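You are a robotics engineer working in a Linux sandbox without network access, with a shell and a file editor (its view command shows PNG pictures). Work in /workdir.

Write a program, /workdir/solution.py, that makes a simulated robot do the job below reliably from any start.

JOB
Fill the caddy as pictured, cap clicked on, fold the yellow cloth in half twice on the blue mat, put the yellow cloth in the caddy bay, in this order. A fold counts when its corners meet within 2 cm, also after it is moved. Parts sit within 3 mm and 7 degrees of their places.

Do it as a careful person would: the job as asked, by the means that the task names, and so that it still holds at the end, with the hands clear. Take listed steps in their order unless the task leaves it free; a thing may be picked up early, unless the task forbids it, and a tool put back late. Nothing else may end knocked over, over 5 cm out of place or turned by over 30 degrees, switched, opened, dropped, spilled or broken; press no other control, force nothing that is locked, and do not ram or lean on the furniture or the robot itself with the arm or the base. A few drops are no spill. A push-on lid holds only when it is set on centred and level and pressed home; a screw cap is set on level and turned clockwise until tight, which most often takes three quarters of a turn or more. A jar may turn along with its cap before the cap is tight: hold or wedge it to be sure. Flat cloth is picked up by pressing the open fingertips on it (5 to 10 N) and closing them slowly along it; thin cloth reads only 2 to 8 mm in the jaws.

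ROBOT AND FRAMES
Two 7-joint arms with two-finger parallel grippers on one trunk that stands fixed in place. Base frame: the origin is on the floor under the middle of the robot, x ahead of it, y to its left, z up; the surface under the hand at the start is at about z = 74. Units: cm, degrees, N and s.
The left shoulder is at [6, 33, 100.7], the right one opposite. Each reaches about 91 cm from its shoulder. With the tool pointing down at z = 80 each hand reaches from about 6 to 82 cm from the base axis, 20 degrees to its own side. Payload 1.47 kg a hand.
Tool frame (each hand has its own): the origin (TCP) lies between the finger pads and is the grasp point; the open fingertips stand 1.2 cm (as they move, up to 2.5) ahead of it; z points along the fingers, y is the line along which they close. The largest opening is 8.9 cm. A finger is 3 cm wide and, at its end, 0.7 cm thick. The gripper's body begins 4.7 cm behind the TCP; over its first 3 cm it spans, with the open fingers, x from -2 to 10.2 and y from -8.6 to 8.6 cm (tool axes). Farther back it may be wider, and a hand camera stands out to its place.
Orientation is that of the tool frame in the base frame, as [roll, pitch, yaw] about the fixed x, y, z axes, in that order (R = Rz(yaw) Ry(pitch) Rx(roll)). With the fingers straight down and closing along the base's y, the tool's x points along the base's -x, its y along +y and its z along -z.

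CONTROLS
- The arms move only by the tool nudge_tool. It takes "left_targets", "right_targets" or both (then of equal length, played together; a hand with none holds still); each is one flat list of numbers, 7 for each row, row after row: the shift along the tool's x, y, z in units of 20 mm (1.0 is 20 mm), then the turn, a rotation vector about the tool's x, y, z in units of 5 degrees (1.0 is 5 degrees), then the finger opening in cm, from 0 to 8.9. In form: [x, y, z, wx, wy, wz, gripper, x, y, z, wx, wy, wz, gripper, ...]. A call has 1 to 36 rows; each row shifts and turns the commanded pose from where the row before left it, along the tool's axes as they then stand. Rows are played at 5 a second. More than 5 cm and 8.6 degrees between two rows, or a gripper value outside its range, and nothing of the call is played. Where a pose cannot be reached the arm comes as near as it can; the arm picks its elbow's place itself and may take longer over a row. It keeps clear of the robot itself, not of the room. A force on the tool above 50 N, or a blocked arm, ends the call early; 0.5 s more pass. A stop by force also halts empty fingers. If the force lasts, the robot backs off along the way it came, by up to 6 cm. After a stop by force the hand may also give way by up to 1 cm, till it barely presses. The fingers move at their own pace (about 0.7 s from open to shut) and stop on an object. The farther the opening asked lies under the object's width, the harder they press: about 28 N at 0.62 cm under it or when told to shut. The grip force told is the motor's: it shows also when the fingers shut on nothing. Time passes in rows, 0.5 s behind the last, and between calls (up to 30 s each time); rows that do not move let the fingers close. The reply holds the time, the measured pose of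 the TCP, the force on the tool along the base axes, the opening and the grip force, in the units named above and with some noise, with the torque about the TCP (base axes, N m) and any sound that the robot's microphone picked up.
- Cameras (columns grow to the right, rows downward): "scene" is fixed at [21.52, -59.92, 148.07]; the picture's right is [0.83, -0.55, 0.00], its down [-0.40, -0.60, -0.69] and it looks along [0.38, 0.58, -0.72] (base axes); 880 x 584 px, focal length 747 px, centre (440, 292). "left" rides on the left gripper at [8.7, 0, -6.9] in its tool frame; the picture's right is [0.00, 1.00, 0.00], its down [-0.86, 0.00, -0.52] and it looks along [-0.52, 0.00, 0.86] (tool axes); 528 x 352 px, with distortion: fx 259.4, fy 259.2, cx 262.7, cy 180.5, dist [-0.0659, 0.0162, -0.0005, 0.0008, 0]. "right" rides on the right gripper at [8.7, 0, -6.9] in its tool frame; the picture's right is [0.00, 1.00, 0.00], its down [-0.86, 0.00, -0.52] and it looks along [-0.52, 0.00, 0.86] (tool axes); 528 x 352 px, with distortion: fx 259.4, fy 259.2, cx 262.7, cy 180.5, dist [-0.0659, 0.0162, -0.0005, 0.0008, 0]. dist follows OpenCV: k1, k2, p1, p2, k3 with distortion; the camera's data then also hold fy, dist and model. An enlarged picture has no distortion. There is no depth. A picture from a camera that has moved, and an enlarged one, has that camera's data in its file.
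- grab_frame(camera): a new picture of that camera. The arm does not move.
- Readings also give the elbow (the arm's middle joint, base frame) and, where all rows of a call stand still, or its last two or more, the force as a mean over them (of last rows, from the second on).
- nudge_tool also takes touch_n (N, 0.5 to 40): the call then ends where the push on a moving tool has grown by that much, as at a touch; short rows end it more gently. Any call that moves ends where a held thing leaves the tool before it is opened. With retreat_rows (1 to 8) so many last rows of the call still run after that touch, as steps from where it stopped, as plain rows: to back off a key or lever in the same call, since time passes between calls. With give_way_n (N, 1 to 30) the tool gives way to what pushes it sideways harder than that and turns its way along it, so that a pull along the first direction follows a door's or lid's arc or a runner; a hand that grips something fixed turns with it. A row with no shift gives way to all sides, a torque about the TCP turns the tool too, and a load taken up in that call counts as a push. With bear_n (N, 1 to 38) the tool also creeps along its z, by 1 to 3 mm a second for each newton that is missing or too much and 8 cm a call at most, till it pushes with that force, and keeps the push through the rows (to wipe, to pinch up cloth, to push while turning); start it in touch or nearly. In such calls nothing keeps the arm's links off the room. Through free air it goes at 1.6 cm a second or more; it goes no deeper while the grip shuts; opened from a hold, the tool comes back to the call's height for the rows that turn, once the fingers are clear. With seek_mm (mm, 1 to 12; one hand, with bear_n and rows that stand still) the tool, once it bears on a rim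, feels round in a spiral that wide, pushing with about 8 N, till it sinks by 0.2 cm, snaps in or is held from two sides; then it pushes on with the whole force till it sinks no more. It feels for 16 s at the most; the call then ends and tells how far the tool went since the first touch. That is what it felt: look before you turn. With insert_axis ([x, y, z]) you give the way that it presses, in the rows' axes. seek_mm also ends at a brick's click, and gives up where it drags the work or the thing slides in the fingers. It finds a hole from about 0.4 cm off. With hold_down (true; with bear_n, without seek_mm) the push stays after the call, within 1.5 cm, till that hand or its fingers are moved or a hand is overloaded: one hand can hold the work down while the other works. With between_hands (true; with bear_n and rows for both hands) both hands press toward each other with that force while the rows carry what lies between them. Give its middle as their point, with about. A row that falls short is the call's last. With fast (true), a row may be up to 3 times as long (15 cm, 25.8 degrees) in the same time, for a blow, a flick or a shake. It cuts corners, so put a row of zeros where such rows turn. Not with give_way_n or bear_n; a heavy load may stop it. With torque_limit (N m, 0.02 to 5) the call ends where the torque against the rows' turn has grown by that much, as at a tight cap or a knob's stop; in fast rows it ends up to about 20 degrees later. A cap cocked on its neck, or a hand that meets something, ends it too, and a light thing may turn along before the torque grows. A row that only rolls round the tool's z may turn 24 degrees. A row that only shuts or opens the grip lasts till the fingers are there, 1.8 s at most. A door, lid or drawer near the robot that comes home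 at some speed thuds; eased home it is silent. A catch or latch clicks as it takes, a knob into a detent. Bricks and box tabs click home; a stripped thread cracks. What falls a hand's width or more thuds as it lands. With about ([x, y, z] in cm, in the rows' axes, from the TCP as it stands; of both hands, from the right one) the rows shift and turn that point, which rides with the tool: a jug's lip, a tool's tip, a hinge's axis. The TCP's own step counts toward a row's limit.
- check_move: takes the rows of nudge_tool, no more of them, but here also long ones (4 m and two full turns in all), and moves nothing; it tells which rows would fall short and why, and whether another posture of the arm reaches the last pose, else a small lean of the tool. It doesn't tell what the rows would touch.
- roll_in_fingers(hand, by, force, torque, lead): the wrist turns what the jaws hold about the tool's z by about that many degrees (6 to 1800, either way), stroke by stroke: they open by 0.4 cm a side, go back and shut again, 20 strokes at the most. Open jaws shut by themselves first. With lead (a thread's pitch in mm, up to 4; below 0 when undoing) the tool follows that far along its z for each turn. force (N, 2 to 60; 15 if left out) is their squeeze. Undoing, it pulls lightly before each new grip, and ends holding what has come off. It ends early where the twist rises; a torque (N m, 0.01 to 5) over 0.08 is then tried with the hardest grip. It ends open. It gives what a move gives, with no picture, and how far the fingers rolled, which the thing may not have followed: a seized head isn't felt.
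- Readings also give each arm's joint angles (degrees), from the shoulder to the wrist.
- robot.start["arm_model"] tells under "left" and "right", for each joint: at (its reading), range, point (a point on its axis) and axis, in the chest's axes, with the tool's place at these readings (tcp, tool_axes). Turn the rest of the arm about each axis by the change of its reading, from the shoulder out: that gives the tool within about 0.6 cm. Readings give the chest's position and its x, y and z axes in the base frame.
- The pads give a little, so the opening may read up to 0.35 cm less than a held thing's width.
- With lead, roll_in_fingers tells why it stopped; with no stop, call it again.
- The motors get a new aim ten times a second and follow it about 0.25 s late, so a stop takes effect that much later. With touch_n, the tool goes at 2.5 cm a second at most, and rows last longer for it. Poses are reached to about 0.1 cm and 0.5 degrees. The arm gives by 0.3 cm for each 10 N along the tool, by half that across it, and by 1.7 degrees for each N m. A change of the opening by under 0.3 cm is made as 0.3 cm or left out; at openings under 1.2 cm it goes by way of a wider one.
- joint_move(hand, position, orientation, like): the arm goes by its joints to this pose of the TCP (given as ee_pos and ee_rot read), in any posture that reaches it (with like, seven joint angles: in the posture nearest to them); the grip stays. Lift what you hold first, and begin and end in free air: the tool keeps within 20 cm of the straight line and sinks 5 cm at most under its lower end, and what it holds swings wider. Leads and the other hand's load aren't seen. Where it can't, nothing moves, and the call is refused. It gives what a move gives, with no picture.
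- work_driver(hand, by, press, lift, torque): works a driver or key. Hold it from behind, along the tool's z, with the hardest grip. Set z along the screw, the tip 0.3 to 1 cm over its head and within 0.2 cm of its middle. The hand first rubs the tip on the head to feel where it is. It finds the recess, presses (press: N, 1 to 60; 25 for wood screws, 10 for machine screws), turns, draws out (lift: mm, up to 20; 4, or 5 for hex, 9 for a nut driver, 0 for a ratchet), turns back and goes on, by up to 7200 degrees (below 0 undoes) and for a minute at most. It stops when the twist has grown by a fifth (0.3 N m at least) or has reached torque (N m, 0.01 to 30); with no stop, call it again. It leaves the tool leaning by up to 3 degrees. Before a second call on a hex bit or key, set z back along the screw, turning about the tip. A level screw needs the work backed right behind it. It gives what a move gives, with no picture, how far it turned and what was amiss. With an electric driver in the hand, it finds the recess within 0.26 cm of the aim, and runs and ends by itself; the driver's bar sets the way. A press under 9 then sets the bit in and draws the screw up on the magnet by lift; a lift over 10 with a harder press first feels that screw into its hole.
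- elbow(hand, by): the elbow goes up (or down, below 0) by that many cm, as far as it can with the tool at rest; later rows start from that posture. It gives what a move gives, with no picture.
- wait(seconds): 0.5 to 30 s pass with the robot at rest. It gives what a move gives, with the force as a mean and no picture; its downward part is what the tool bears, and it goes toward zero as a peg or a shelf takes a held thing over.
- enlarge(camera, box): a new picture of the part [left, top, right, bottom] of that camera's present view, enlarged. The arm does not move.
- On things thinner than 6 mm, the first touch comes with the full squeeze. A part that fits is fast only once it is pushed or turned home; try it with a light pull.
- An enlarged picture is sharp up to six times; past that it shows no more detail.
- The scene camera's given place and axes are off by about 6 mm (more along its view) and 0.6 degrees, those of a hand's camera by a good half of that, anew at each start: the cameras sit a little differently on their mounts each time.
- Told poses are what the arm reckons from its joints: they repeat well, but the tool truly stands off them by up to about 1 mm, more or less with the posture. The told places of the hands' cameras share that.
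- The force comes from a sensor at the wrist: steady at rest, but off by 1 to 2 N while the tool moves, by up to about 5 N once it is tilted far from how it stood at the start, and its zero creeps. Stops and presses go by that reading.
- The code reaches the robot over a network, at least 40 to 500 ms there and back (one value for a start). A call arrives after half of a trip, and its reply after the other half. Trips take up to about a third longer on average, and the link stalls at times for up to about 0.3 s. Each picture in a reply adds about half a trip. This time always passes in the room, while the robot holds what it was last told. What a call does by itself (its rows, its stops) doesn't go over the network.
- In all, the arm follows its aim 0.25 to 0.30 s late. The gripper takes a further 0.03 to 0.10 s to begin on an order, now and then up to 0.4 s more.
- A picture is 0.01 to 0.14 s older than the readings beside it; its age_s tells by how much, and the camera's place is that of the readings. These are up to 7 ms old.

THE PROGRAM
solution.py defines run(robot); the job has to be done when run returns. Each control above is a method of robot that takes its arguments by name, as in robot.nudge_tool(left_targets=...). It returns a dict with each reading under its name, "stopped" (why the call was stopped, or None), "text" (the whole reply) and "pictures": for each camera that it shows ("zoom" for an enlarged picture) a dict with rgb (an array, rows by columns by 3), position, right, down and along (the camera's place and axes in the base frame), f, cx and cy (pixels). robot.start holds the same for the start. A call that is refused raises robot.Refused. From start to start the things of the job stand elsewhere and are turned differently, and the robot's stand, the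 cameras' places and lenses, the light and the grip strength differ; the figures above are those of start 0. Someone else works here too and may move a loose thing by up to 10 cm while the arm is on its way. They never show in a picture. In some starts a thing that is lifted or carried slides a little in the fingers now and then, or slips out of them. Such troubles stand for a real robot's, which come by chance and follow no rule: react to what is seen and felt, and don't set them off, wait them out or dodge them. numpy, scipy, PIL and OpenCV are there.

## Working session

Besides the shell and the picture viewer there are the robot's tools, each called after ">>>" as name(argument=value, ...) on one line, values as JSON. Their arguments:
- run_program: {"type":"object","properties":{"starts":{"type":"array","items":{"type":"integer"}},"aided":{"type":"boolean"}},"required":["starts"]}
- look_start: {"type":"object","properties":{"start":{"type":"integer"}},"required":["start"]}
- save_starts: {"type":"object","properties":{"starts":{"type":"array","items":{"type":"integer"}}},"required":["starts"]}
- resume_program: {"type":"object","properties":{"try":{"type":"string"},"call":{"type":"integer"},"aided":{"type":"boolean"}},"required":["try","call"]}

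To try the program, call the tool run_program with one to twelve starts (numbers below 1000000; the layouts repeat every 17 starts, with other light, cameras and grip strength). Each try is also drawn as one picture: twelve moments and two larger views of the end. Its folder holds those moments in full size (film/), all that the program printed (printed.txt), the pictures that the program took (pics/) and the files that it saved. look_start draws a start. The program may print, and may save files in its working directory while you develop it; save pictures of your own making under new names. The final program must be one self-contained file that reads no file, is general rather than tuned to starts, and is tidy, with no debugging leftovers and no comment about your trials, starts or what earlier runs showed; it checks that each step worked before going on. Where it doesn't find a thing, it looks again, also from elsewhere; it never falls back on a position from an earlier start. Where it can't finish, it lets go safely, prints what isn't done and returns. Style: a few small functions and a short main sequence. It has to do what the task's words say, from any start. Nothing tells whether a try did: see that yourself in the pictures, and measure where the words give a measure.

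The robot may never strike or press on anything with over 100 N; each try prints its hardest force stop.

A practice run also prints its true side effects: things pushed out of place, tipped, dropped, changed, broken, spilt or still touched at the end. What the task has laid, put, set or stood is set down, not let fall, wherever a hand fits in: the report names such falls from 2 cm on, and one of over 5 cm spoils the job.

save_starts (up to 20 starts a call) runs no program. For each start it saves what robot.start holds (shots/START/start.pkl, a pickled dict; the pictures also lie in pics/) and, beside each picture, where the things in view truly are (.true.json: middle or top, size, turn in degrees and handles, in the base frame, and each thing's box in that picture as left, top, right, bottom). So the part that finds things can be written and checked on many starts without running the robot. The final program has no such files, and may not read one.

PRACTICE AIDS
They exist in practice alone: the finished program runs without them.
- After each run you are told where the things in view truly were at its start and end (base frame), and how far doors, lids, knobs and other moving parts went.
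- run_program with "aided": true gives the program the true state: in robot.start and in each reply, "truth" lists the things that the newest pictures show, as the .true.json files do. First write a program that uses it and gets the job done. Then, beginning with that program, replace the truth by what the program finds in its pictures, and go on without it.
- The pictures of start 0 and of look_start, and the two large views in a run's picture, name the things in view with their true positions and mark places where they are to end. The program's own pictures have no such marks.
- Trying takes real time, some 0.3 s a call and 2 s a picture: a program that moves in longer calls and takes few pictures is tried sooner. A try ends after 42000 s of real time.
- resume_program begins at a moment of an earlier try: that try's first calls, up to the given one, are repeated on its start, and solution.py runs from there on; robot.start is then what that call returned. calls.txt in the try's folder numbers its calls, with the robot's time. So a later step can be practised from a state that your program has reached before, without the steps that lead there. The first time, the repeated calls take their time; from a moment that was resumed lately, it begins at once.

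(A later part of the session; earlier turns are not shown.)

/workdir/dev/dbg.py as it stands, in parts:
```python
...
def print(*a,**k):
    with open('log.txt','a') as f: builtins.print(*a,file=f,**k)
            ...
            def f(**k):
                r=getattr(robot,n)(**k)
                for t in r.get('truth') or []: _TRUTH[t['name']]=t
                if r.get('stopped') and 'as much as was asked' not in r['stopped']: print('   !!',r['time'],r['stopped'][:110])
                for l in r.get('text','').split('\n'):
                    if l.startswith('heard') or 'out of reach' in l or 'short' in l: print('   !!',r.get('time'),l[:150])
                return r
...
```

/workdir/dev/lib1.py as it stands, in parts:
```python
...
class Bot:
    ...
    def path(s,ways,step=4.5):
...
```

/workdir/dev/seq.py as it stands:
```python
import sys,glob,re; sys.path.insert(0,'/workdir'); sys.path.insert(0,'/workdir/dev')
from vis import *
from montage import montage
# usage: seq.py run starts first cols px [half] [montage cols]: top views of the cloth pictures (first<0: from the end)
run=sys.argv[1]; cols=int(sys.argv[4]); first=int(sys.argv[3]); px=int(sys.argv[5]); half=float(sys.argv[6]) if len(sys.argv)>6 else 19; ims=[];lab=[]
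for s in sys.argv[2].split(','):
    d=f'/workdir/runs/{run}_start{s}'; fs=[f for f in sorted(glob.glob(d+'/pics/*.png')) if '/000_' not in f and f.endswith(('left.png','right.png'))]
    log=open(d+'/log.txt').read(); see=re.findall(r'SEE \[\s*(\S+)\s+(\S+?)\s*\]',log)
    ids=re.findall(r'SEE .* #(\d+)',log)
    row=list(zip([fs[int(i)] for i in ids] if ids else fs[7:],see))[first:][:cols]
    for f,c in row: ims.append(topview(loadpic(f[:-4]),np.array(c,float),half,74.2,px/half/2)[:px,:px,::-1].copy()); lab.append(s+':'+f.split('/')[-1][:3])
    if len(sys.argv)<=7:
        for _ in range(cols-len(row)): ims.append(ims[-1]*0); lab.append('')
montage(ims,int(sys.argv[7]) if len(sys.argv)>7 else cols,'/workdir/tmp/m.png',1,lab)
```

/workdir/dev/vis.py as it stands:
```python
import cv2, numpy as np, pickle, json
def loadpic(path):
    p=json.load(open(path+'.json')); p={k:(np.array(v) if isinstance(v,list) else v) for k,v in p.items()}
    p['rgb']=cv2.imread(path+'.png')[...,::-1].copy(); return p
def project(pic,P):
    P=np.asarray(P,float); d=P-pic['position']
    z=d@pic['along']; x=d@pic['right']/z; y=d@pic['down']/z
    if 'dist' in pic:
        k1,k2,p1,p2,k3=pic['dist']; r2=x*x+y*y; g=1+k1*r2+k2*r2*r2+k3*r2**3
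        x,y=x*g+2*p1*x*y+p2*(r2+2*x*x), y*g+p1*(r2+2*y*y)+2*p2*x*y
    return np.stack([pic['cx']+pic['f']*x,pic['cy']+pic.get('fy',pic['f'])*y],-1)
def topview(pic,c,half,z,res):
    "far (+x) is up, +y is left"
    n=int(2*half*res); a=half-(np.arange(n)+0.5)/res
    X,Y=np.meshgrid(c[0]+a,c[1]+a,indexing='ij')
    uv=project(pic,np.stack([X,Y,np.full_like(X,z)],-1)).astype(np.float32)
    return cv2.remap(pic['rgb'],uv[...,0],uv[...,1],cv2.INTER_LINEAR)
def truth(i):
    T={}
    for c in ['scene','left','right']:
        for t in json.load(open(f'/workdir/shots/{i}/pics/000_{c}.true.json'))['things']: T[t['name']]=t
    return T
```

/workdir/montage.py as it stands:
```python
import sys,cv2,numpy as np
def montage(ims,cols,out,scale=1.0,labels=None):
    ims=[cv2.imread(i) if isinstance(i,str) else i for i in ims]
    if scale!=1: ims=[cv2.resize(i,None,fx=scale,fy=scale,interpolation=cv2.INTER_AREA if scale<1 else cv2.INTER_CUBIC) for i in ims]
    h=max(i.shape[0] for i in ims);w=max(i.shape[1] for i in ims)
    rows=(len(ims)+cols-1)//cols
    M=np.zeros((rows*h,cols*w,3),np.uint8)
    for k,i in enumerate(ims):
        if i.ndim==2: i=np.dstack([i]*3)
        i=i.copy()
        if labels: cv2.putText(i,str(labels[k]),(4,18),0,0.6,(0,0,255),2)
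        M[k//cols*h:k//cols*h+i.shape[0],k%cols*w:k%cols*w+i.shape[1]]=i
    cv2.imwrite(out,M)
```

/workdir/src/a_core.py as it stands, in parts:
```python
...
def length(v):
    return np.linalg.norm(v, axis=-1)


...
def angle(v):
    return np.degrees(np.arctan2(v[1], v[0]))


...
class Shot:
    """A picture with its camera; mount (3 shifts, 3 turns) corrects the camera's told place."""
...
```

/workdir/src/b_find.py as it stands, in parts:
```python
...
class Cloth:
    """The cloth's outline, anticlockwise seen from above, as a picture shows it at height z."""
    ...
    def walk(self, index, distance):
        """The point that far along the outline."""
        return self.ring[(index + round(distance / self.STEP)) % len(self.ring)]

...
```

View /workdir/start0/pics/000_scene.png

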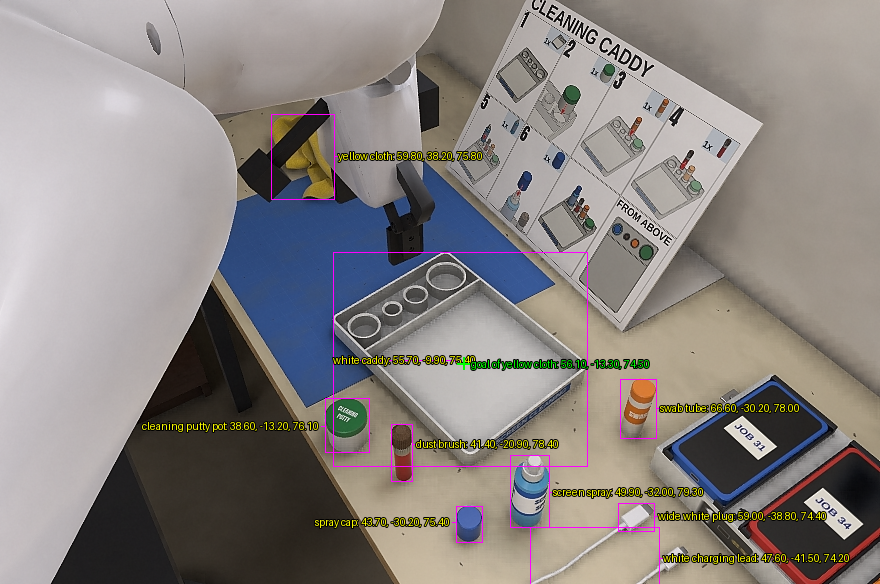

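```bash
cd /workdir; for k in 0 1 2 3 4 5 7 8 9 11 14 16; do echo "== $k"; sed -n '/LAYOUT/,/FOLD1/p' runs/041_start$k/log.txt | sed 's/array//g; s/  */ /g' | grep -E 'SEE|SPREAD|UPSET|taut|freed' | sed 's/Pinch(spot=//g; s/|.*| gap.*//' | awk '{ if ($1=="SPREAD") print "  SPREAD",$2,$NF; else print }' | cut -c1-110 | tr '\n' ';' | sed 's/;  SPREAD/\n SPREAD/g' | sed 's/  */ /g' | cut -c1-220; echo; done
```

```text
== 0
 SEE [60.03 35.11] area 203 w 18.58 d 18.11 full 0.603 turn -34.2 ; SEE [44.85 19.02] area 301 w 28.32 d 18.03 full 0.589 turn -20.0 
 SPREAD -60 17.661594716888917; freed l w0.29 f8 Fz0 r w1.09 f28 Fz-0; taut 18.499999999999996 ; SEE [49.06 19.84] area 758 w 28.69 d 29.16 full 0.907 turn -9.8 
 SPREAD 180 26.25551242491928; freed l w0.29 f4 Fz-0 r w0.24 f28 Fz-0; taut 26.079999999999995 ; SEE [51.19 20.04] area 707 w 30.11 d 26.53 full 0.885 turn 4.2 
 SPREAD 180 26.76175362200271; freed l w0.29 f9 Fz-0 r w0.29 f5 Fz-0; taut 26.580000000000002 ; SEE [51.09 21.97] area 718 w 29.80 d 24.98 full 0.965 turn -0.9 ;

== 1
 SEE [49.75 25.41] area 203 w 19.73 d 17.92 full 0.574 turn -35.9 ; SEE [44.39 18.7 ] area 293 w 31.23 d 16.10 full 0.582 turn -13.8 
 SPREAD -60 18.005706120350673; freed l w0.23 f28 Fz0 r w0.32 f28 Fz1; taut 19.25 ; SEE [45.91 19.5 ] area 577 w 22.34 d 29.31 full 0.881 turn -3.9 
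 SPREAD 90 26.348561242296253; freed l w0.29 f8 Fz0 r w0.00 f22 Fz1;UPSET the cloth is not in the fingers; SEE [46.34 20.38] area 629 w 23.68 d 29.56 full 0.898 turn -4.7 
 SPREAD 90 26.783380346048734; freed l w0.29 f6 Fz-0 r w0.29 f9 Fz0; taut 25.77 ; SEE [46.55 18.29] area 714 w 29.53 d 25.90 full 0.934 turn 0.0 
 SPREAD 180 26.486324365753045; freed l w0.29 f4 Fz0 r w0.23 f28 Fz0; taut 26.880000000000003 ; SEE [46.75 18.85] area 731 w 29.89 d 25.81 full 0.947 turn 0.3 
 SPREAD 180 26.870324353470426; freed l w0.29 f11 Fz-0 r w0.29 f4 Fz0; taut 26.59 ; SEE [46.95 19.3 ] area 764 w 29.70 d 26.49 full 0.971 turn -0.0 ;

== 2
 SEE [65.24 31.19] area 195 w 21.23 d 15.33 full 0.600 turn 4.6 ; SEE [51.4 8.79] area 290 w 31.25 d 15.76 full 0.589 turn 2.6 
 SPREAD -60 16.09163773072307; freed l w0.31 f3 Fz-0 r w0.39 f4 Fz0; taut 15.349999999999998 ; SEE [54.65 7.06] area 471 w 18.73 d 29.09 full 0.864 turn -0.9 
 SPREAD 90 24.86294448365454; freed l w0.28 f12 Fz-1 r w0.28 f6 Fz-0; taut 25.51 ; SEE [55.88 7.7 ] area 750 w 29.90 d 26.30 full 0.953 turn 0.0 
 SPREAD 180 26.46756275225745; freed l w0.28 f13 Fz-0 r w0.28 f11 Fz-0; taut 26.499999999999996 ; SEE [55.29 6.67] area 709 w 29.89 d 24.82 full 0.955 turn 1.6 
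 SPREAD 180 26.92904081841308; freed l w0.28 f8 Fz-1 r w0.25 f27 Fz-0; taut 26.52 ; SEE [56.33 6.74] area 766 w 29.66 d 26.50 full 0.975 turn 0.7 ;

== 3
 SEE [49.32 35.13] area 229 w 21.46 d 16.40 full 0.650 turn -27.5 ; SEE [44.58 13.52] area 415 w 32.82 d 20.96 full 0.604 turn -3.0 
 SPREAD -60 24.11572016003092; freed l w0.29 f8 Fz0 r w0.29 f7 Fz0; taut 25.61 ; SEE [44.95 10.93] area 732 w 29.68 d 26.30 full 0.938 turn 0.0 
 SPREAD 180 26.129234804155107; freed l w0.29 f7 Fz0 r w0.29 f8 Fz-0; taut 26.44 ; SEE [45.65 10.68] area 762 w 29.80 d 26.50 full 0.965 turn 0.0 ;

== 4
 SEE [60.84 35.4 ] area 199 w 18.72 d 17.19 full 0.619 turn -16.5 ; SEE [49.33 9.98] area 412 w 28.75 d 22.61 full 0.633 turn -43.2 
 SPREAD -60 25.389810304016056; freed l w0.29 f4 Fz-0 r w0.29 f7 Fz0; taut 26.169999999999998 ; SEE [56.4 6.85] area 748 w 29.34 d 27.59 full 0.924 turn 1.5 
 SPREAD 180 26.007895902933083; freed l w0.29 f7 Fz-0 r w0.29 f4 Fz0; taut 26.34 ; SEE [54.69 6.44] area 768 w 29.72 d 26.49 full 0.975 turn 0.3 ;

== 5
 SEE [62.36 49.12] area 203 w 18.05 d 19.32 full 0.581 turn 40.9 ; SEE [52.09 17.13] area 356 w 30.08 d 19.34 full 0.611 turn -2.5 
 SPREAD -60 19.256314644462787; freed l w0.28 f6 Fz-0 r w0.17 f6 Fz0;UPSET stopped in row 9 (right hand): the held thing left the tool; the commanded pose is now the measured one; SEE [48.31 19.17] area 205 w 17.80 d 17.
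 SPREAD -60 15.27589378361788; freed l w0.28 f28 Fz-0 r w0.63 f10 Fz0; taut 14.330000000000002 ; SEE [58.57 13.26] area 343 w 24.44 d 21.89 full 0.641 turn 23.8 
 SPREAD 180 1.8612312856803803;UPSET a hand fell short;

== 7
 SEE [62.17 38.48] area 200 w 22.17 d 15.32 full 0.589 turn 22.5 ; SEE [45.34 12.13] area 269 w 29.83 d 14.95 full 0.603 turn -0.5 
 SPREAD -60 16.904089492195222; freed l w0.29 f4 Fz0 r w0.29 f3 Fz-0; taut 26.88 ; SEE [49.87 10.94] area 648 w 30.68 d 23.50 full 0.898 turn -0.0 
 SPREAD 180 25.977098978663335; freed l w0.24 f28 Fz0 r w0.29 f4 Fz0; taut 26.73 ; SEE [49.57 10.81] area 772 w 30.04 d 26.57 full 0.967 turn -1.2 ;

== 8
 SEE [75.75 21.6 ] area 219 w 21.73 d 15.89 full 0.635 turn -20.7 ; SEE [64.4 12.47] area 436 w 20.94 d 28.32 full 0.736 turn 32.7 
 SPREAD -60 24.455752714009822; freed l w0.16 f27 Fz0 r w0.29 f5 Fz-0; taut 23.62 ; SEE [63.53 14.77] area 814 w 29.44 d 29.95 full 0.924 turn 4.7 
 SPREAD 180 26.32567590428364;UPSET stopped in row 3 (left hand): the held thing left the tool; the commanded pose is now the measured one; SEE [62.53 14.89] area 803 w 29.43 d 29.29 full 0.931 turn 6.0 
 SPREAD 180 26.65964434139981; freed l w0.29 f9 Fz-0 r w0.29 f6 Fz0; taut 27.16 ; SEE [65.47 14.81] area 695 w 29.98 d 24.43 full 0.949 turn -3.1 
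 SPREAD 180 27.269728578825447; freed l w0.64 f20 Fz0 r w0.29 f7 Fz-0; taut 26.57 ; SEE [65.28 13.23] area 727 w 29.95 d 25.15 full 0.965 turn 3.6 ;

== 9
 SEE [49.21 38.31] area 185 w 19.45 d 15.89 full 0.599 turn -7.0 ; SEE [41.78 22.91] area 272 w 28.39 d 15.98 full 0.601 turn 5.3 
 SPREAD -60 18.7719190804338; freed l w0.30 f3 Fz0 r w0.30 f4 Fz-0; taut 19.24 ; SEE [45.77 21.73] area 651 w 26.63 d 28.45 full 0.859 turn -4.3 
 SPREAD 180 23.607204080727893; freed l w0.23 f28 Fz-0 r w0.46 f8 Fz-0; taut 23.52 ; SEE [47.97 19.16] area 581 w 29.34 d 24.22 full 0.817 turn 7.7 
 SPREAD 180 24.135394524216586; freed l w0.27 f8 Fz-0 r w0.27 f6 Fz-0; taut 25.719999999999995 ; SEE [45.69 23.03] area 746 w 29.37 d 26.74 full 0.949 turn -6.2 
 SPREAD 180 34.40413166087985; freed l w0.27 f4 Fz0 r w0.27 f7 Fz-0; taut 28.649999999999995 ; SEE [48.29 21.55] area 366 w 33.60 d 20.58 full 0.530 turn 0.2 
 SPREAD 180 27.824347068370283;UPSET stopped in row 21 (right hand): the force on the tool passed its limit at 54 N (the readings are from af; SEE [48.37 22.1 ] area 376 w 34.37 d 20.72 full 0.528 turn -1.6 
 SPREAD 180 26.41517690526837; freed l w0.34 f28 Fz-0 r w0.42 f28 Fz-0; taut 27.23 ; SEE [52.71 20.57] area 246 w 33.22 d 15.56 full 0.477 turn 10.5 ; SEE [53.08 20.23] area 255 w 33.00 d 16.42 full 0.470 turn 14.1 
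 SPREAD 180 27.377902505385407; freed l w0.30 f28 Fz-0 r w0.57 f18 Fz0; taut 28.56 ;

== 11
 SEE [74.3 23.46] area 199 w 18.55 d 17.41 full 0.616 turn -13.3 ; SEE [61.26 7.73] area 435 w 22.60 d 28.57 full 0.674 turn 37.2 
 SPREAD -60 24.546824853722228; freed l w0.24 f28 Fz0 r w0.24 f28 Fz0; taut 22.98 ; SEE [63.18 7.55] area 794 w 29.07 d 29.06 full 0.940 turn 2.7 
 SPREAD 180 25.905172033259387; freed l w0.00 f20 Fz-0 r w0.29 f7 Fz0;UPSET the cloth is not in the fingers; SEE [62.11 7.82] area 783 w 29.20 d 28.96 full 0.926 turn 5.4 
 SPREAD 180 26.034948575547734; freed l w0.24 f28 Fz-0 r w0.33 f3 Fz0; taut 26.06 ; SEE [65.48 7.63] area 668 w 29.40 d 24.21 full 0.938 turn -4.8 
 SPREAD 180 26.94072285674988; freed l w0.29 f6 Fz-0 r w0.29 f4 Fz0; taut 26.459999999999997 ; SEE [65.1 6.67] area 716 w 29.98 d 25.29 full 0.944 turn 0.3 
 SPREAD 180 26.832305415138613; freed l w0.29 f4 Fz-0 r w0.29 f13 Fz-0; taut 26.55 ; SEE [64.92 6.85] area 725 w 30.18 d 25.00 full 0.961 turn 0.0 ;

== 14
 SEE [69.16 38.23] area 198 w 18.52 d 17.45 full 0.612 turn -8.8 ; SEE [57.01 12.02] area 393 w 27.79 d 22.05 full 0.642 turn -36.0 
 SPREAD -60 23.378834770490602; freed l w0.29 f6 Fz0 r w0.36 f5 Fz-0; taut 25.29 ; SEE [64.83 10.66] area 738 w 29.27 d 27.30 full 0.924 turn -0.4 
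 SPREAD 180 25.985937893876894; freed l w0.23 f28 Fz0 r w0.29 f10 Fz-0; taut 26.419999999999998 ; SEE [65.18 10.12] area 755 w 29.68 d 26.22 full 0.971 turn 0.9 ;

== 16
 SEE [62.95 47.2 ] area 204 w 17.53 d 17.35 full 0.670 turn -9.2 ; SEE [53.91 26.92] area 351 w 33.75 d 17.24 full 0.604 turn -9.1 
 SPREAD -60 23.765630303095346; freed l w0.23 f24 Fz-0 r w0.23 f24 Fz-0; taut 25.280000000000005 ; SEE [54.87 25.04] area 764 w 28.86 d 28.90 full 0.916 turn -2.1 
 SPREAD 180 25.95723480198456; freed l w0.23 f24 Fz-0 r w0.28 f11 Fz-0; taut 26.349999999999998 ; SEE [55.82 24.58] area 761 w 30.10 d 26.30 full 0.961 turn 0.0 ;
```

```bash
cd /workdir; python3 dev/seq.py 041 0,1,2,3,4,5,7,8,9,11,14,16 0 7 170 22 14; python3 -c "
from PIL import Image; print(Image.open('/workdir/tmp/m.png').size)"
```

```text
(2380, 1020)
```

View /workdir/tmp/m.png

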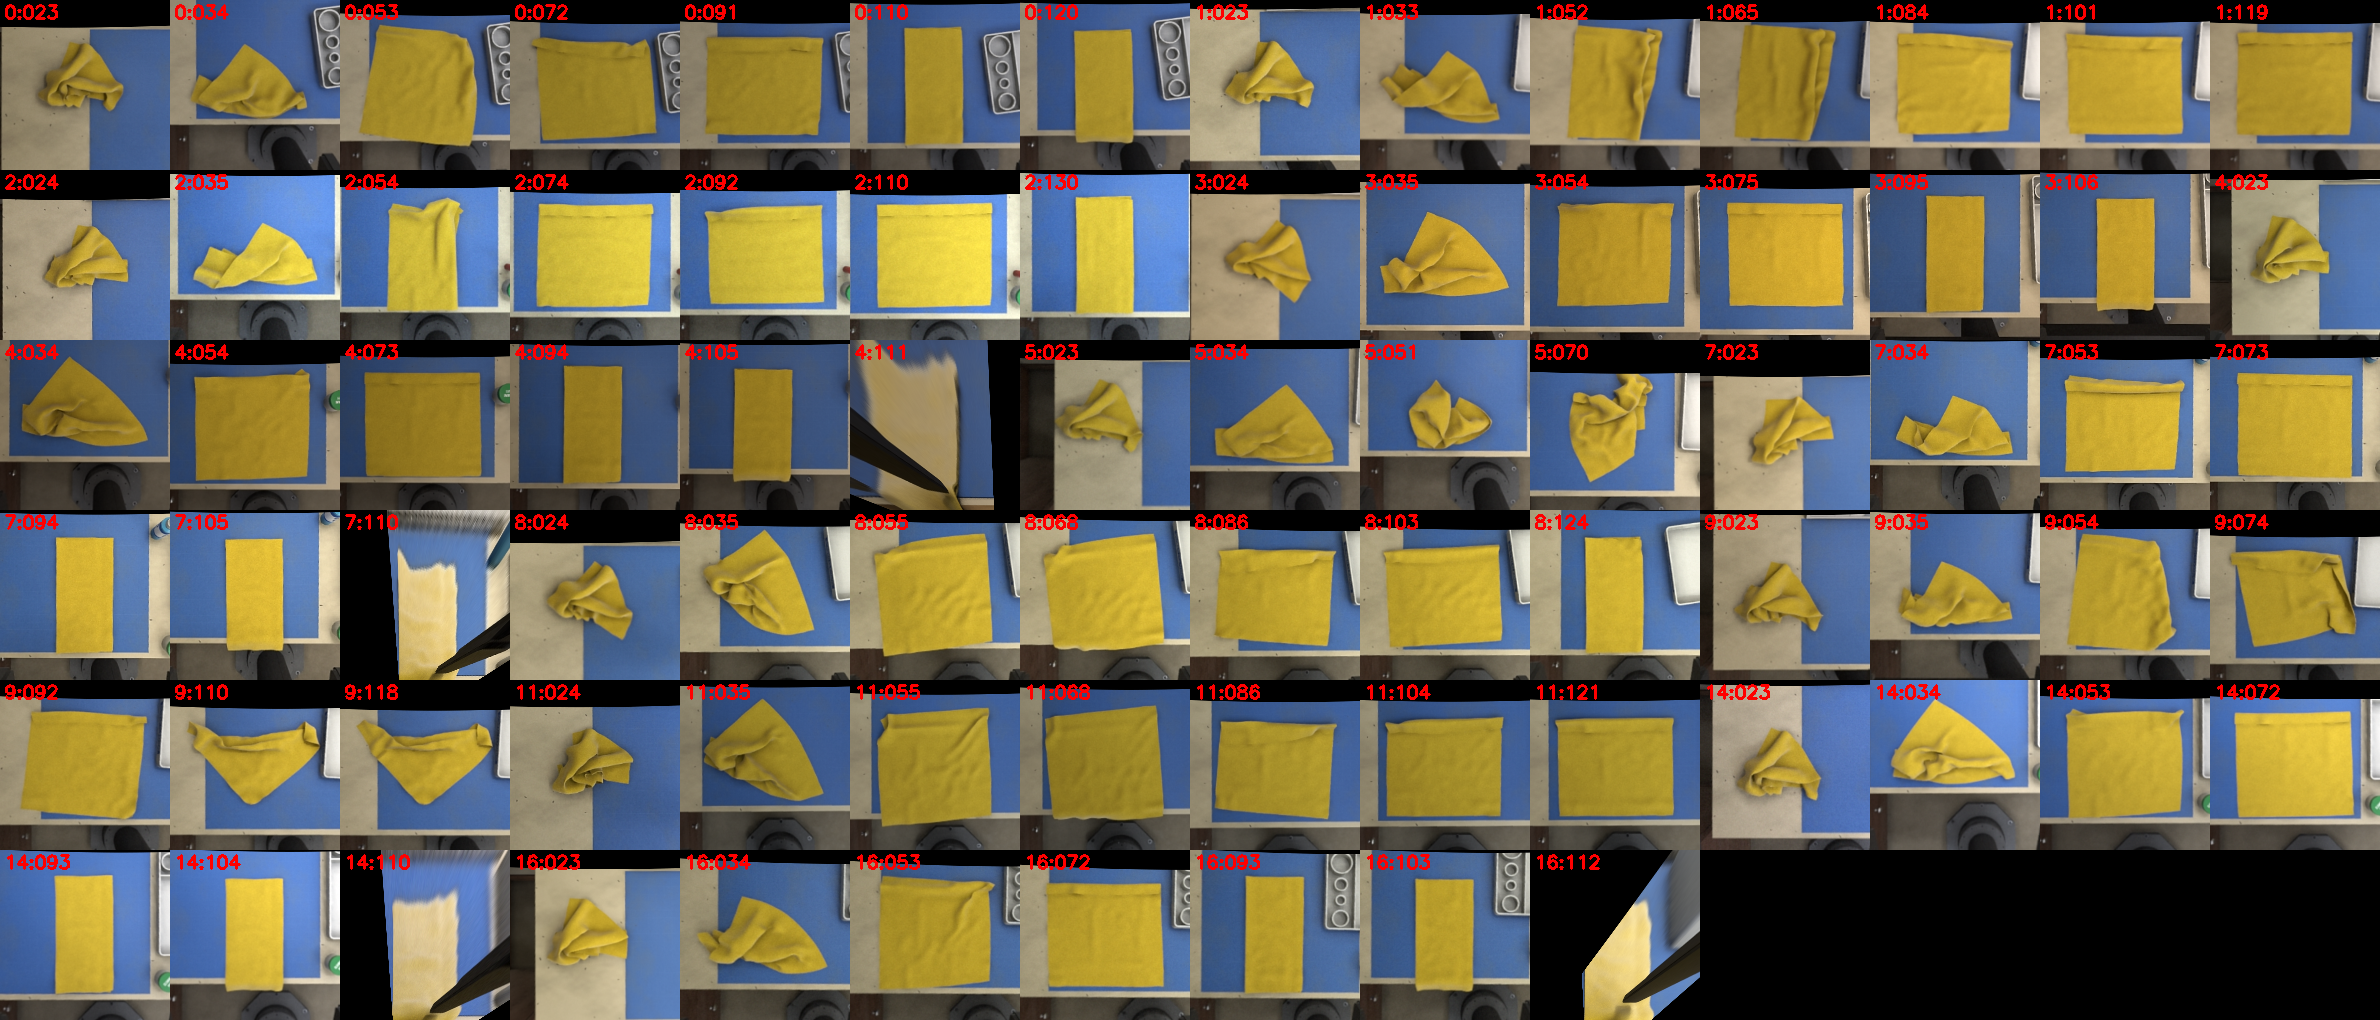

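```bash
cd /workdir; cat > dev/pairs.py <<'E'
import sys,pickle; sys.path.insert(0,'/workdir/dev')
from vis import *
g={'PARAM':{}}
exec(open('/workdir/src/a_core.py').read()+open('/workdir/src/b_find.py').read(),g); globals().update(g)
D=pickle.load(open('/workdir/tmp/data.pkl','rb'))
for d in D:
    d['cloth']=Cloth(Shot(loadpic(d['f']),np.zeros(6)),d['mid'],74.2).__dict__
pickle.dump(D,open('/workdir/tmp/data2.pkl','wb'))
E
python3 dev/pairs.py; cat > dev/pairs2.py <<'E'
import sys,pickle; sys.path.insert(0,'/workdir/dev')
from vis import *
g={'PARAM':{}}
exec(open('/workdir/src/a_core.py').read()+open('/workdir/src/b_find.py').read(),g); globals().update(g)
np.set_printoptions(precision=2,suppress=True,linewidth=200)
D=pickle.load(open('/workdir/tmp/data2.pkl','rb'))
rows=[]
for d in D:
    c=Cloth.__new__(Cloth); c.__dict__=d['cloth']; d['C']=c
    if np.linalg.norm(c.middle-d['mid'])>1: continue
    idx=np.arange(len(c.ring))
    def bl(r): return (angle((c.walk(idx,-r)-c.ring).T)-angle((c.walk(idx,r)-c.ring).T))%360
    b=bl(2.5); b1=bl(1.0); b5=bl(5)
    cand=np.flatnonzero((b==minimum_filter1d(b,25,mode='wrap'))&(b<150))
    for i in cand:
        dist=length(d['c'][:,:2]-c.ring[i]); 
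        near=np.arange(i-5,i+6)%len(idx)
        rows.append((d['n'],c.area,b[i],b1[near].min(),b5[i],dist.min()))
R=np.array(rows); print(len(R))
for name,sel in (('heap',R[:,1]<480),('flat',R[:,1]>=480)):
  print(name)
  for col,nm in ((2,'b2.5'),(3,'b1'),(4,'b5')):
    print(' ',nm,' '.join('%d:%.2f(%d)'%(lo,(R[s,5]<1.3).mean(),s.sum()) for lo in range(40,170,10) for s in [sel&(R[:,col]>=lo)&(R[:,col]<lo+10)] if s.sum()))
print(D[5]['c'])
E
python3 dev/pairs2.py
```

```text
1545
heap
  b2.5 40:0.24(29) 50:0.33(21) 60:0.52(25) 70:0.46(28) 80:0.69(77) 90:0.73(158) 100:0.63(137) 110:0.15(81) 120:0.10(69) 130:0.06(113) 140:0.02(93)
  b1 40:0.00(5) 50:0.09(11) 60:0.15(26) 70:0.13(23) 80:0.46(24) 90:0.72(57) 100:0.71(206) 110:0.53(186) 120:0.07(86) 130:0.03(69) 140:0.13(71) 150:0.05(57) 160:0.00(22)
  b5 40:0.33(6) 50:0.29(14) 60:0.74(19) 70:0.73(30) 80:0.83(114) 90:0.59(154) 100:0.44(89) 110:0.40(50) 120:0.17(47) 130:0.07(113) 140:0.13(63) 150:0.11(47) 160:0.00(20)
flat
  b2.5 40:0.33(3) 50:0.75(4) 60:0.64(11) 70:0.43(28) 80:0.43(83) 90:0.54(292) 100:0.89(170) 110:0.30(23) 120:0.22(27) 130:0.19(26) 140:0.06(17)
  b1 40:0.75(4) 50:0.38(8) 60:0.40(5) 70:0.38(13) 80:0.42(24) 90:0.53(117) 100:0.55(239) 110:0.79(196) 120:0.34(32) 130:0.11(28) 140:0.15(13) 150:0.00(6) 160:0.25(4)
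  b5 40:0.50(2) 50:0.50(2) 60:0.67(3) 70:0.73(15) 80:0.46(134) 90:0.67(365) 100:0.65(65) 110:0.35(31) 120:0.33(12) 130:0.12(17) 140:0.33(6) 150:0.20(20) 160:0.00(12)
[[37.7 34.7  0.6]
 [40.3 23.8  1. ]
 [68.1 19.7  1.5]
 [60.1 33.3  0.4]]
```

```bash
cd /workdir; cat > dev/f2.py <<'E'
import re,sys,glob,numpy as np
np.set_printoptions(precision=1,suppress=True,linewidth=220)
def own(l):
    m=re.search(r'\|([^|]*)\| gap',l); return np.array([p.split(',') for p in m.group(1).split()],float)
for d in sorted(glob.glob(f'/workdir/runs/{sys.argv[1]}_start*'),key=lambda d:int(d.split('start')[1])):
    L=open(d+'/log.txt').read().split('\n'); edge=float(re.search(r'edge (\S+)','\n'.join(L)).group(1))
    i=[n for n,l in enumerate(L) if l.startswith('EDGE')]
    if not i: continue
    i=i[0]; c=own(L[i]); o=np.argsort(c[:,0]); near,far=o[:2],o[2:]
    near=near[np.argsort(c[near,1])]
    print(d[-7:],'edge %.1f tilt'%edge,re.search(r'\} (\d+) ',L[i]).group(1),'y',re.findall(r'y=(\S+?)\d{3,},',L[i]))
    for l in L[i:i+9]:
        if '| gap' in l and not l.startswith('SLIDE'):
            c=own(l); st=re.search(r'array\(\[([^\]]*)\]',l); w=re.search(r' w(\d\.\d+) f\d+ Fz(\S+)',l)
            print('   %-7s'%l.split()[0],'near',' '.join('%.1f,%.1f,%.1f'%tuple(p-(edge,0,0)) for p in c[near]),'far',' '.join('%.1f,%.1f'%tuple((p-(edge,0,0))[:2]) for p in c[far]),w.groups() if w else '', (np.array(st.group(1).split(','),float)-(edge,0,74,0,0,0))[[0,2,4]] if st and 'placed' in l else '')
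        if l.startswith('  SEE'): break
E
python3 dev/f2.py 041 | grep -v -E "gripped" | cut -c1-140
```

```text
_start0 edge 34.7 tilt 45 y ['15.']
   EDGE    near -2.0,9.3,-1.0 -1.5,9.7,-0.8 far 26.8,9.6 27.6,9.7  
   under   near -2.4,9.6,1.2 -1.7,9.8,0.7 far 26.8,9.6 27.6,9.7  
   freed   near -0.2,9.6,5.4 -0.5,10.7,3.7 far 26.8,9.6 27.6,9.7 ('0.29', '2') 
   placed  near 12.3,9.6,7.4 11.2,9.9,6.6 far 26.8,9.6 27.6,9.7 ('0.29', '-0') [12.   7.4  0.1]
   placed  near 19.1,9.5,7.5 17.8,10.0,6.6 far 26.8,9.7 27.6,9.7 ('0.29', '-0') [19.   7.4  1.1]
   placed  near 26.3,9.8,4.2 25.4,10.1,3.2 far 28.0,9.4 28.7,9.4 ('0.29', '3') [25.3  3.8 15.8]
   SEE     near 30.8,9.1,0.5 29.1,9.1,0.7 far 28.0,9.1 28.7,9.2  
_start1 edge 29.7 tilt 45 y ['14.']
   EDGE    near -2.5,7.0,-0.5 -1.8,7.6,-0.7 far 26.6,7.1 27.4,7.6  
   under   near -2.5,7.1,1.0 -1.9,7.6,0.6 far 26.6,7.1 27.4,7.6  
   freed   near -1.5,8.0,4.1 -1.0,8.6,3.3 far 26.6,7.1 27.4,7.6 ('0.29', '-1') 
   placed  near 13.8,7.4,6.9 12.8,7.7,6.3 far 26.6,7.1 27.4,7.6 ('0.29', '0') [12.   7.4  0.3]
   placed  near 21.2,7.5,6.6 20.1,7.7,6.2 far 26.6,7.1 27.4,7.6 ('0.29', '0') [19.1  7.5 -5.2]
   placed  near 28.1,7.5,3.5 27.1,8.0,3.2 far 27.6,7.3 28.0,7.6 ('0.32', '4') [26.   3.6  3. ]
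   SEE     near 29.5,7.3,0.2 28.4,7.6,0.6 far 27.6,7.2 28.0,7.6  
_start2 edge 39.6 tilt 45 y ['7.']
   EDGE    near -2.2,2.6,-0.5 -1.2,3.0,-0.4 far 26.9,2.7 27.9,3.1  
   under   near -1.9,2.8,2.2 -1.1,3.0,1.4 far 26.9,2.7 27.9,3.1  
   freed   near 0.9,2.8,6.1 0.9,3.1,4.7 far 26.9,2.7 27.9,3.1 ('0.28', '1') 
   placed  near 12.7,2.8,7.1 11.8,3.1,6.0 far 26.9,2.7 27.9,3.1 ('0.28', '-0') [12.   7.4  0.1]
   placed  near 20.1,2.9,7.0 18.8,3.1,6.1 far 26.9,2.7 27.9,3.1 ('0.28', '-1') [19.3  7.4 -5. ]
   placed  near 27.5,3.0,3.2 26.4,3.2,2.2 far 27.4,2.7 28.3,3.1 ('0.28', '2') [26.4  3.7 -5.8]
   SEE     near 28.9,2.8,0.3 27.5,2.9,0.8 far 27.4,2.7 28.3,3.1  
_start3 edge 24.7 tilt 30 y ['8.']
   EDGE    near -1.8,2.7,-0.8 -1.9,3.1,-1.6 far 27.0,2.8 27.2,2.5  
_start4 edge 39.7 tilt 45 y ['15.', '4.']
   EDGE    near -2.0,3.1,-0.9 -1.8,3.4,-1.6 far 26.8,2.9 26.9,2.5  
   under   near -1.8,3.6,2.5 -1.8,3.7,2.3 far 26.8,2.9 27.0,2.5  
   freed   near 0.6,3.6,5.9 0.7,3.6,5.7 far 26.8,2.9 27.0,2.5 ('0.29', '0') 
   placed  near 12.0,3.6,10.2 11.9,3.6,10.2 far 26.8,2.9 27.0,2.5 ('0.29', '0') [12.  10.3  0.2]
   placed  near 19.3,3.6,8.3 19.2,3.7,8.3 far 26.9,2.9 27.0,2.5 ('0.29', '0') [19.2  8.3 -5. ]
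   placed  near 25.9,3.5,3.4 25.8,3.6,3.4 far 27.3,2.9 27.4,2.4 ('0.29', '1') [25.8  3.6  1.7]
   SEE     near 29.0,3.3,0.4 28.7,3.5,0.8 far 27.3,2.9 27.5,2.5  
_start7 edge 34.9 tilt 45 y ['7.']
   EDGE    near -2.0,2.4,-0.3 -2.1,2.5,-1.0 far 27.0,2.9 27.2,2.6  
   under   near -2.0,2.7,1.7 -2.3,2.6,1.6 far 27.0,2.9 27.2,2.6  
   freed   near 0.1,2.9,5.1 -1.3,4.1,3.9 far 27.0,2.9 27.2,2.6 ('0.29', '-0') 
   placed  near 12.3,3.0,8.8 10.0,3.3,9.0 far 27.0,2.9 27.2,2.6 ('0.29', '0') [11.9  9.4  0.1]
   placed  near 19.6,2.8,7.9 17.3,3.2,8.3 far 27.0,2.9 27.2,2.6 ('0.29', '0') [19.3  8.5 -4.8]
   placed  near 27.4,3.4,3.1 24.2,3.4,3.5 far 27.8,3.0 28.1,2.7 ('0.29', '3') [25.9  3.7  1.8]
   SEE     near 28.8,2.7,0.6 28.8,2.6,0.7 far 27.8,3.0 28.1,2.7  
_start8 edge 49.6 tilt 45 y ['8.']
   EDGE    near -2.0,2.9,-0.9 -1.5,3.1,-0.7 far 26.8,3.0 27.6,3.2  
   under   near -2.1,3.0,1.5 -1.6,3.1,0.8 far 26.8,3.0 27.6,3.2  
   freed   near 0.9,3.2,6.0 0.6,3.3,4.7 far 26.8,3.0 27.6,3.2 ('0.29', '-0') 
   placed  near 12.6,3.1,5.8 11.6,3.1,5.1 far 26.8,3.0 27.6,3.2 ('0.29', '-0') [12.   6.3 -0.1]
   placed  near 19.4,3.1,5.9 18.2,3.2,5.2 far 26.8,3.0 27.6,3.2 ('0.29', '0') [19.   6.5  0.1]
   placed  near 26.8,3.4,3.5 26.7,3.4,3.1 far 28.2,3.1 28.6,3.3 ('0.29', '3') [25.6  3.8 15.1]
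   SEE     near 29.3,3.0,0.3 28.6,3.0,0.8 far 28.1,3.0 28.6,3.3  
start11 edge 49.7 tilt 45 y ['15.', '4.']
   EDGE    near -2.2,2.8,-0.8 -1.8,3.3,-1.4 far 27.1,2.9 27.1,3.0  
   under   near -1.9,3.2,2.5 -1.6,3.4,2.1 far 27.1,2.9 27.1,3.0  
   freed   near 0.6,3.1,6.0 0.9,3.3,5.6 far 27.1,2.9 27.1,3.0 ('0.29', '0') 
   placed  near 11.9,3.1,10.2 11.8,3.3,9.8 far 27.1,2.9 27.1,3.0 ('0.29', '0') [12.  10.4  0.4]
   placed  near 18.7,3.1,8.2 18.7,3.4,7.8 far 27.1,2.9 27.1,3.0 ('0.29', '0') [18.7  8.4  8.6]
   placed  near 24.9,3.2,3.4 25.0,3.4,3.0 far 29.6,3.8 29.5,3.8 ('0.29', '2') [24.9  3.5 24.6]
   SEE     near 31.9,4.2,0.3 30.2,3.4,1.0 far 29.8,3.6 29.7,3.6  
start14 edge 49.7 tilt 45 y ['8.']
   EDGE    near -1.9,2.8,-1.0 -1.9,3.4,-2.1 far 26.6,2.7 26.9,2.7  
   under   near -2.3,3.6,0.6 -2.9,4.3,1.1 far 26.6,2.7 26.9,2.7  
   freed   near -0.8,3.5,5.2 -1.5,5.5,4.3 far 26.6,2.7 26.9,2.7 ('0.33', '0') 
   placed  near 12.0,3.1,12.6 10.1,4.5,12.5 far 26.6,2.7 26.9,2.7 ('0.33', '-0') [11.9 12.4  0.2]
   placed  near 19.2,3.0,9.0 17.7,4.1,8.9 far 26.6,2.7 26.9,2.7 ('0.33', '-0') [19.1  8.6  0.3]
   placed  near 26.5,3.5,4.6 23.1,4.7,3.3 far 27.5,2.5 27.9,2.6 ('0.33', '4') [25.3  3.8 14.9]
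   SEE     near 30.3,3.0,0.5 30.1,3.5,0.9 far 27.5,2.6 28.0,2.6  
start16 edge 39.7 tilt 30 y ['18.']
   EDGE    near -1.9,12.8,-1.0 -2.1,13.0,-1.7 far 26.7,13.1 27.0,12.6  
   under   near -2.3,14.4,0.5 -2.6,14.2,-0.3 far 26.6,13.0 26.8,12.6  
   freed   near -1.2,14.8,5.3 -1.3,15.3,3.2 far 26.1,13.0 26.3,12.6 ('0.99', '-0') 
   placed  near 10.4,13.8,8.1 9.1,14.0,6.4 far 26.1,13.0 26.3,12.6 ('0.99', '0') [12.   7.4 -0.2]
   placed  near 17.4,14.1,7.9 16.2,14.1,6.5 far 26.1,13.1 26.3,12.6 ('0.99', '0') [19.2  7.4 -4.8]
   placed  near 26.9,13.6,4.8 24.0,13.5,3.6 far 26.4,13.1 26.7,12.6 ('0.97', '1') [ 26.4   3.6 -14.1]
   SEE     near 31.0,13.0,0.3 30.5,12.9,0.5 far 26.8,13.2 27.1,12.7  
```

```bash
cd /workdir; sed -n '/FOLD1/,$p' runs/041_start3/log.txt | sed 's/array//g; s/  */ /g' | cut -c1-260 | tail -12; ls runs/041_start3/pics | grep png | tr '\n' ' '; python3 - <<'E'
import sys,glob; sys.path.insert(0,'/workdir/dev'); sys.path.insert(0,'/workdir')
from vis import *
from montage import montage
fs=[f for f in sorted(glob.glob('/workdir/runs/041_start3/pics/*.png'))]
for f in fs: print(f[-13:],loadpic(f[:-4])['position'].round(1))
montage([cv2.imread(f) for f in fs[3:] ],4,'/workdir/tmp/m.png',0.8,[f[-13:-4] for f in fs[3:]])
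E
```

```text
 park left [-41.1, -32.4, 13.0, 133.5, 7.1, 78.6, -31.8] 168.8
 SEE [41.23 9.85] area 427 w 14.70 d 30.09 full 0.966 turn 0.0 |56.2,2.4,0.5 27.0,2.8,0.3 26.5,3.1,0.2 56.0,2.7,0.2| gap 29.7/29.7 172.8 21:56
 park right [35.3, -21.9, -17.6, 125.4, -6.8, 75.7, 20.2] 176.4
SLIDE [41.23 9.85] ((([36.51, 9.85]), 0),) [41.34 9.91 76.2 90.1 0.1 -0.2 ] |56.2,2.4,0.5 27.0,2.8,0.3 26.5,3.1,0.2 56.0,2.7,0.2| gap 29.7/29.7
 park left [-28.1, -31.0, 3.4, 133.4, 1.5, 77.9, -25.8] 190.8
 SEE [37.48 9.93] area 404 w 14.75 d 28.64 full 0.957 turn -0.2 |51.9,2.5,0.5 22.9,2.7,-0.8 22.8,3.1,-1.6 51.7,2.8,0.2| gap 29.1/29.2 194.0 21:58
 !! None right hand would fall short: row 8 (row 8: the arm would meet the robot's body; short by 1.8 cm and 0.0 degrees; another posture of the arm reaches th
 !! None right hand would fall short: row 7 (row 7: the arm would meet the robot's body; short by 1.3 cm and 0.0 degrees; another posture of the arm reaches th
 !! None right hand would fall short: row 7 (row 7: the arm would meet the robot's body; short by 0.6 cm and 0.0 degrees; another posture of the arm reaches th
EDGE {'right': Grip(y=8.34999942779541, yaw=90, splay=0)} 30 |51.9,2.5,0.5 22.9,2.7,-0.8 22.8,3.1,-1.6 51.7,2.8,0.2| gap 29.1/29.2
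 !! 202.0 stopped in row 9 (right hand): the arm was blocked (arm near the robot's body); the commanded pose is now the 
END stopped in row 9 (right hand): the arm was blocked (arm near the robot's body); the commanded pose is now the measured one
000_left.png 000_right.png 000_scene.png 005_right.png 007_right.png 010_right.png 012_right.png 015_right.png 017_right.png 020_right.png 024_left.png 035_right.png 054_right.png 075_right.png 095_right.png 106_right.png /000_left.png [ 33.   20.2 109.1]
000_right.png [ 32.8 -20.5 110.4]
000_scene.png [ 20.   75.5 151.7]
005_right.png [ 45.9 -24.  118. ]
007_right.png [ 54.7 -28.7 118. ]
010_right.png [ 40.7 -30.5 118. ]
012_right.png [ 52.8 -21.5 106. ]
015_right.png [ 54.3 -18.8 106. ]
017_right.png [ 51.6 -17.1 106.1]
020_right.png [ 35.    1.6 106. ]
/024_left.png [ 49.   38.8 119.8]
035_right.png [ 46.5  10.6 120.2]
054_right.png [ 46.3  10.8 119.9]
075_right.png [ 46.3  10.8 120.1]
095_right.png [ 45.5   8.1 119.9]
106_right.png [ 42.1   9.8 120. ]
```

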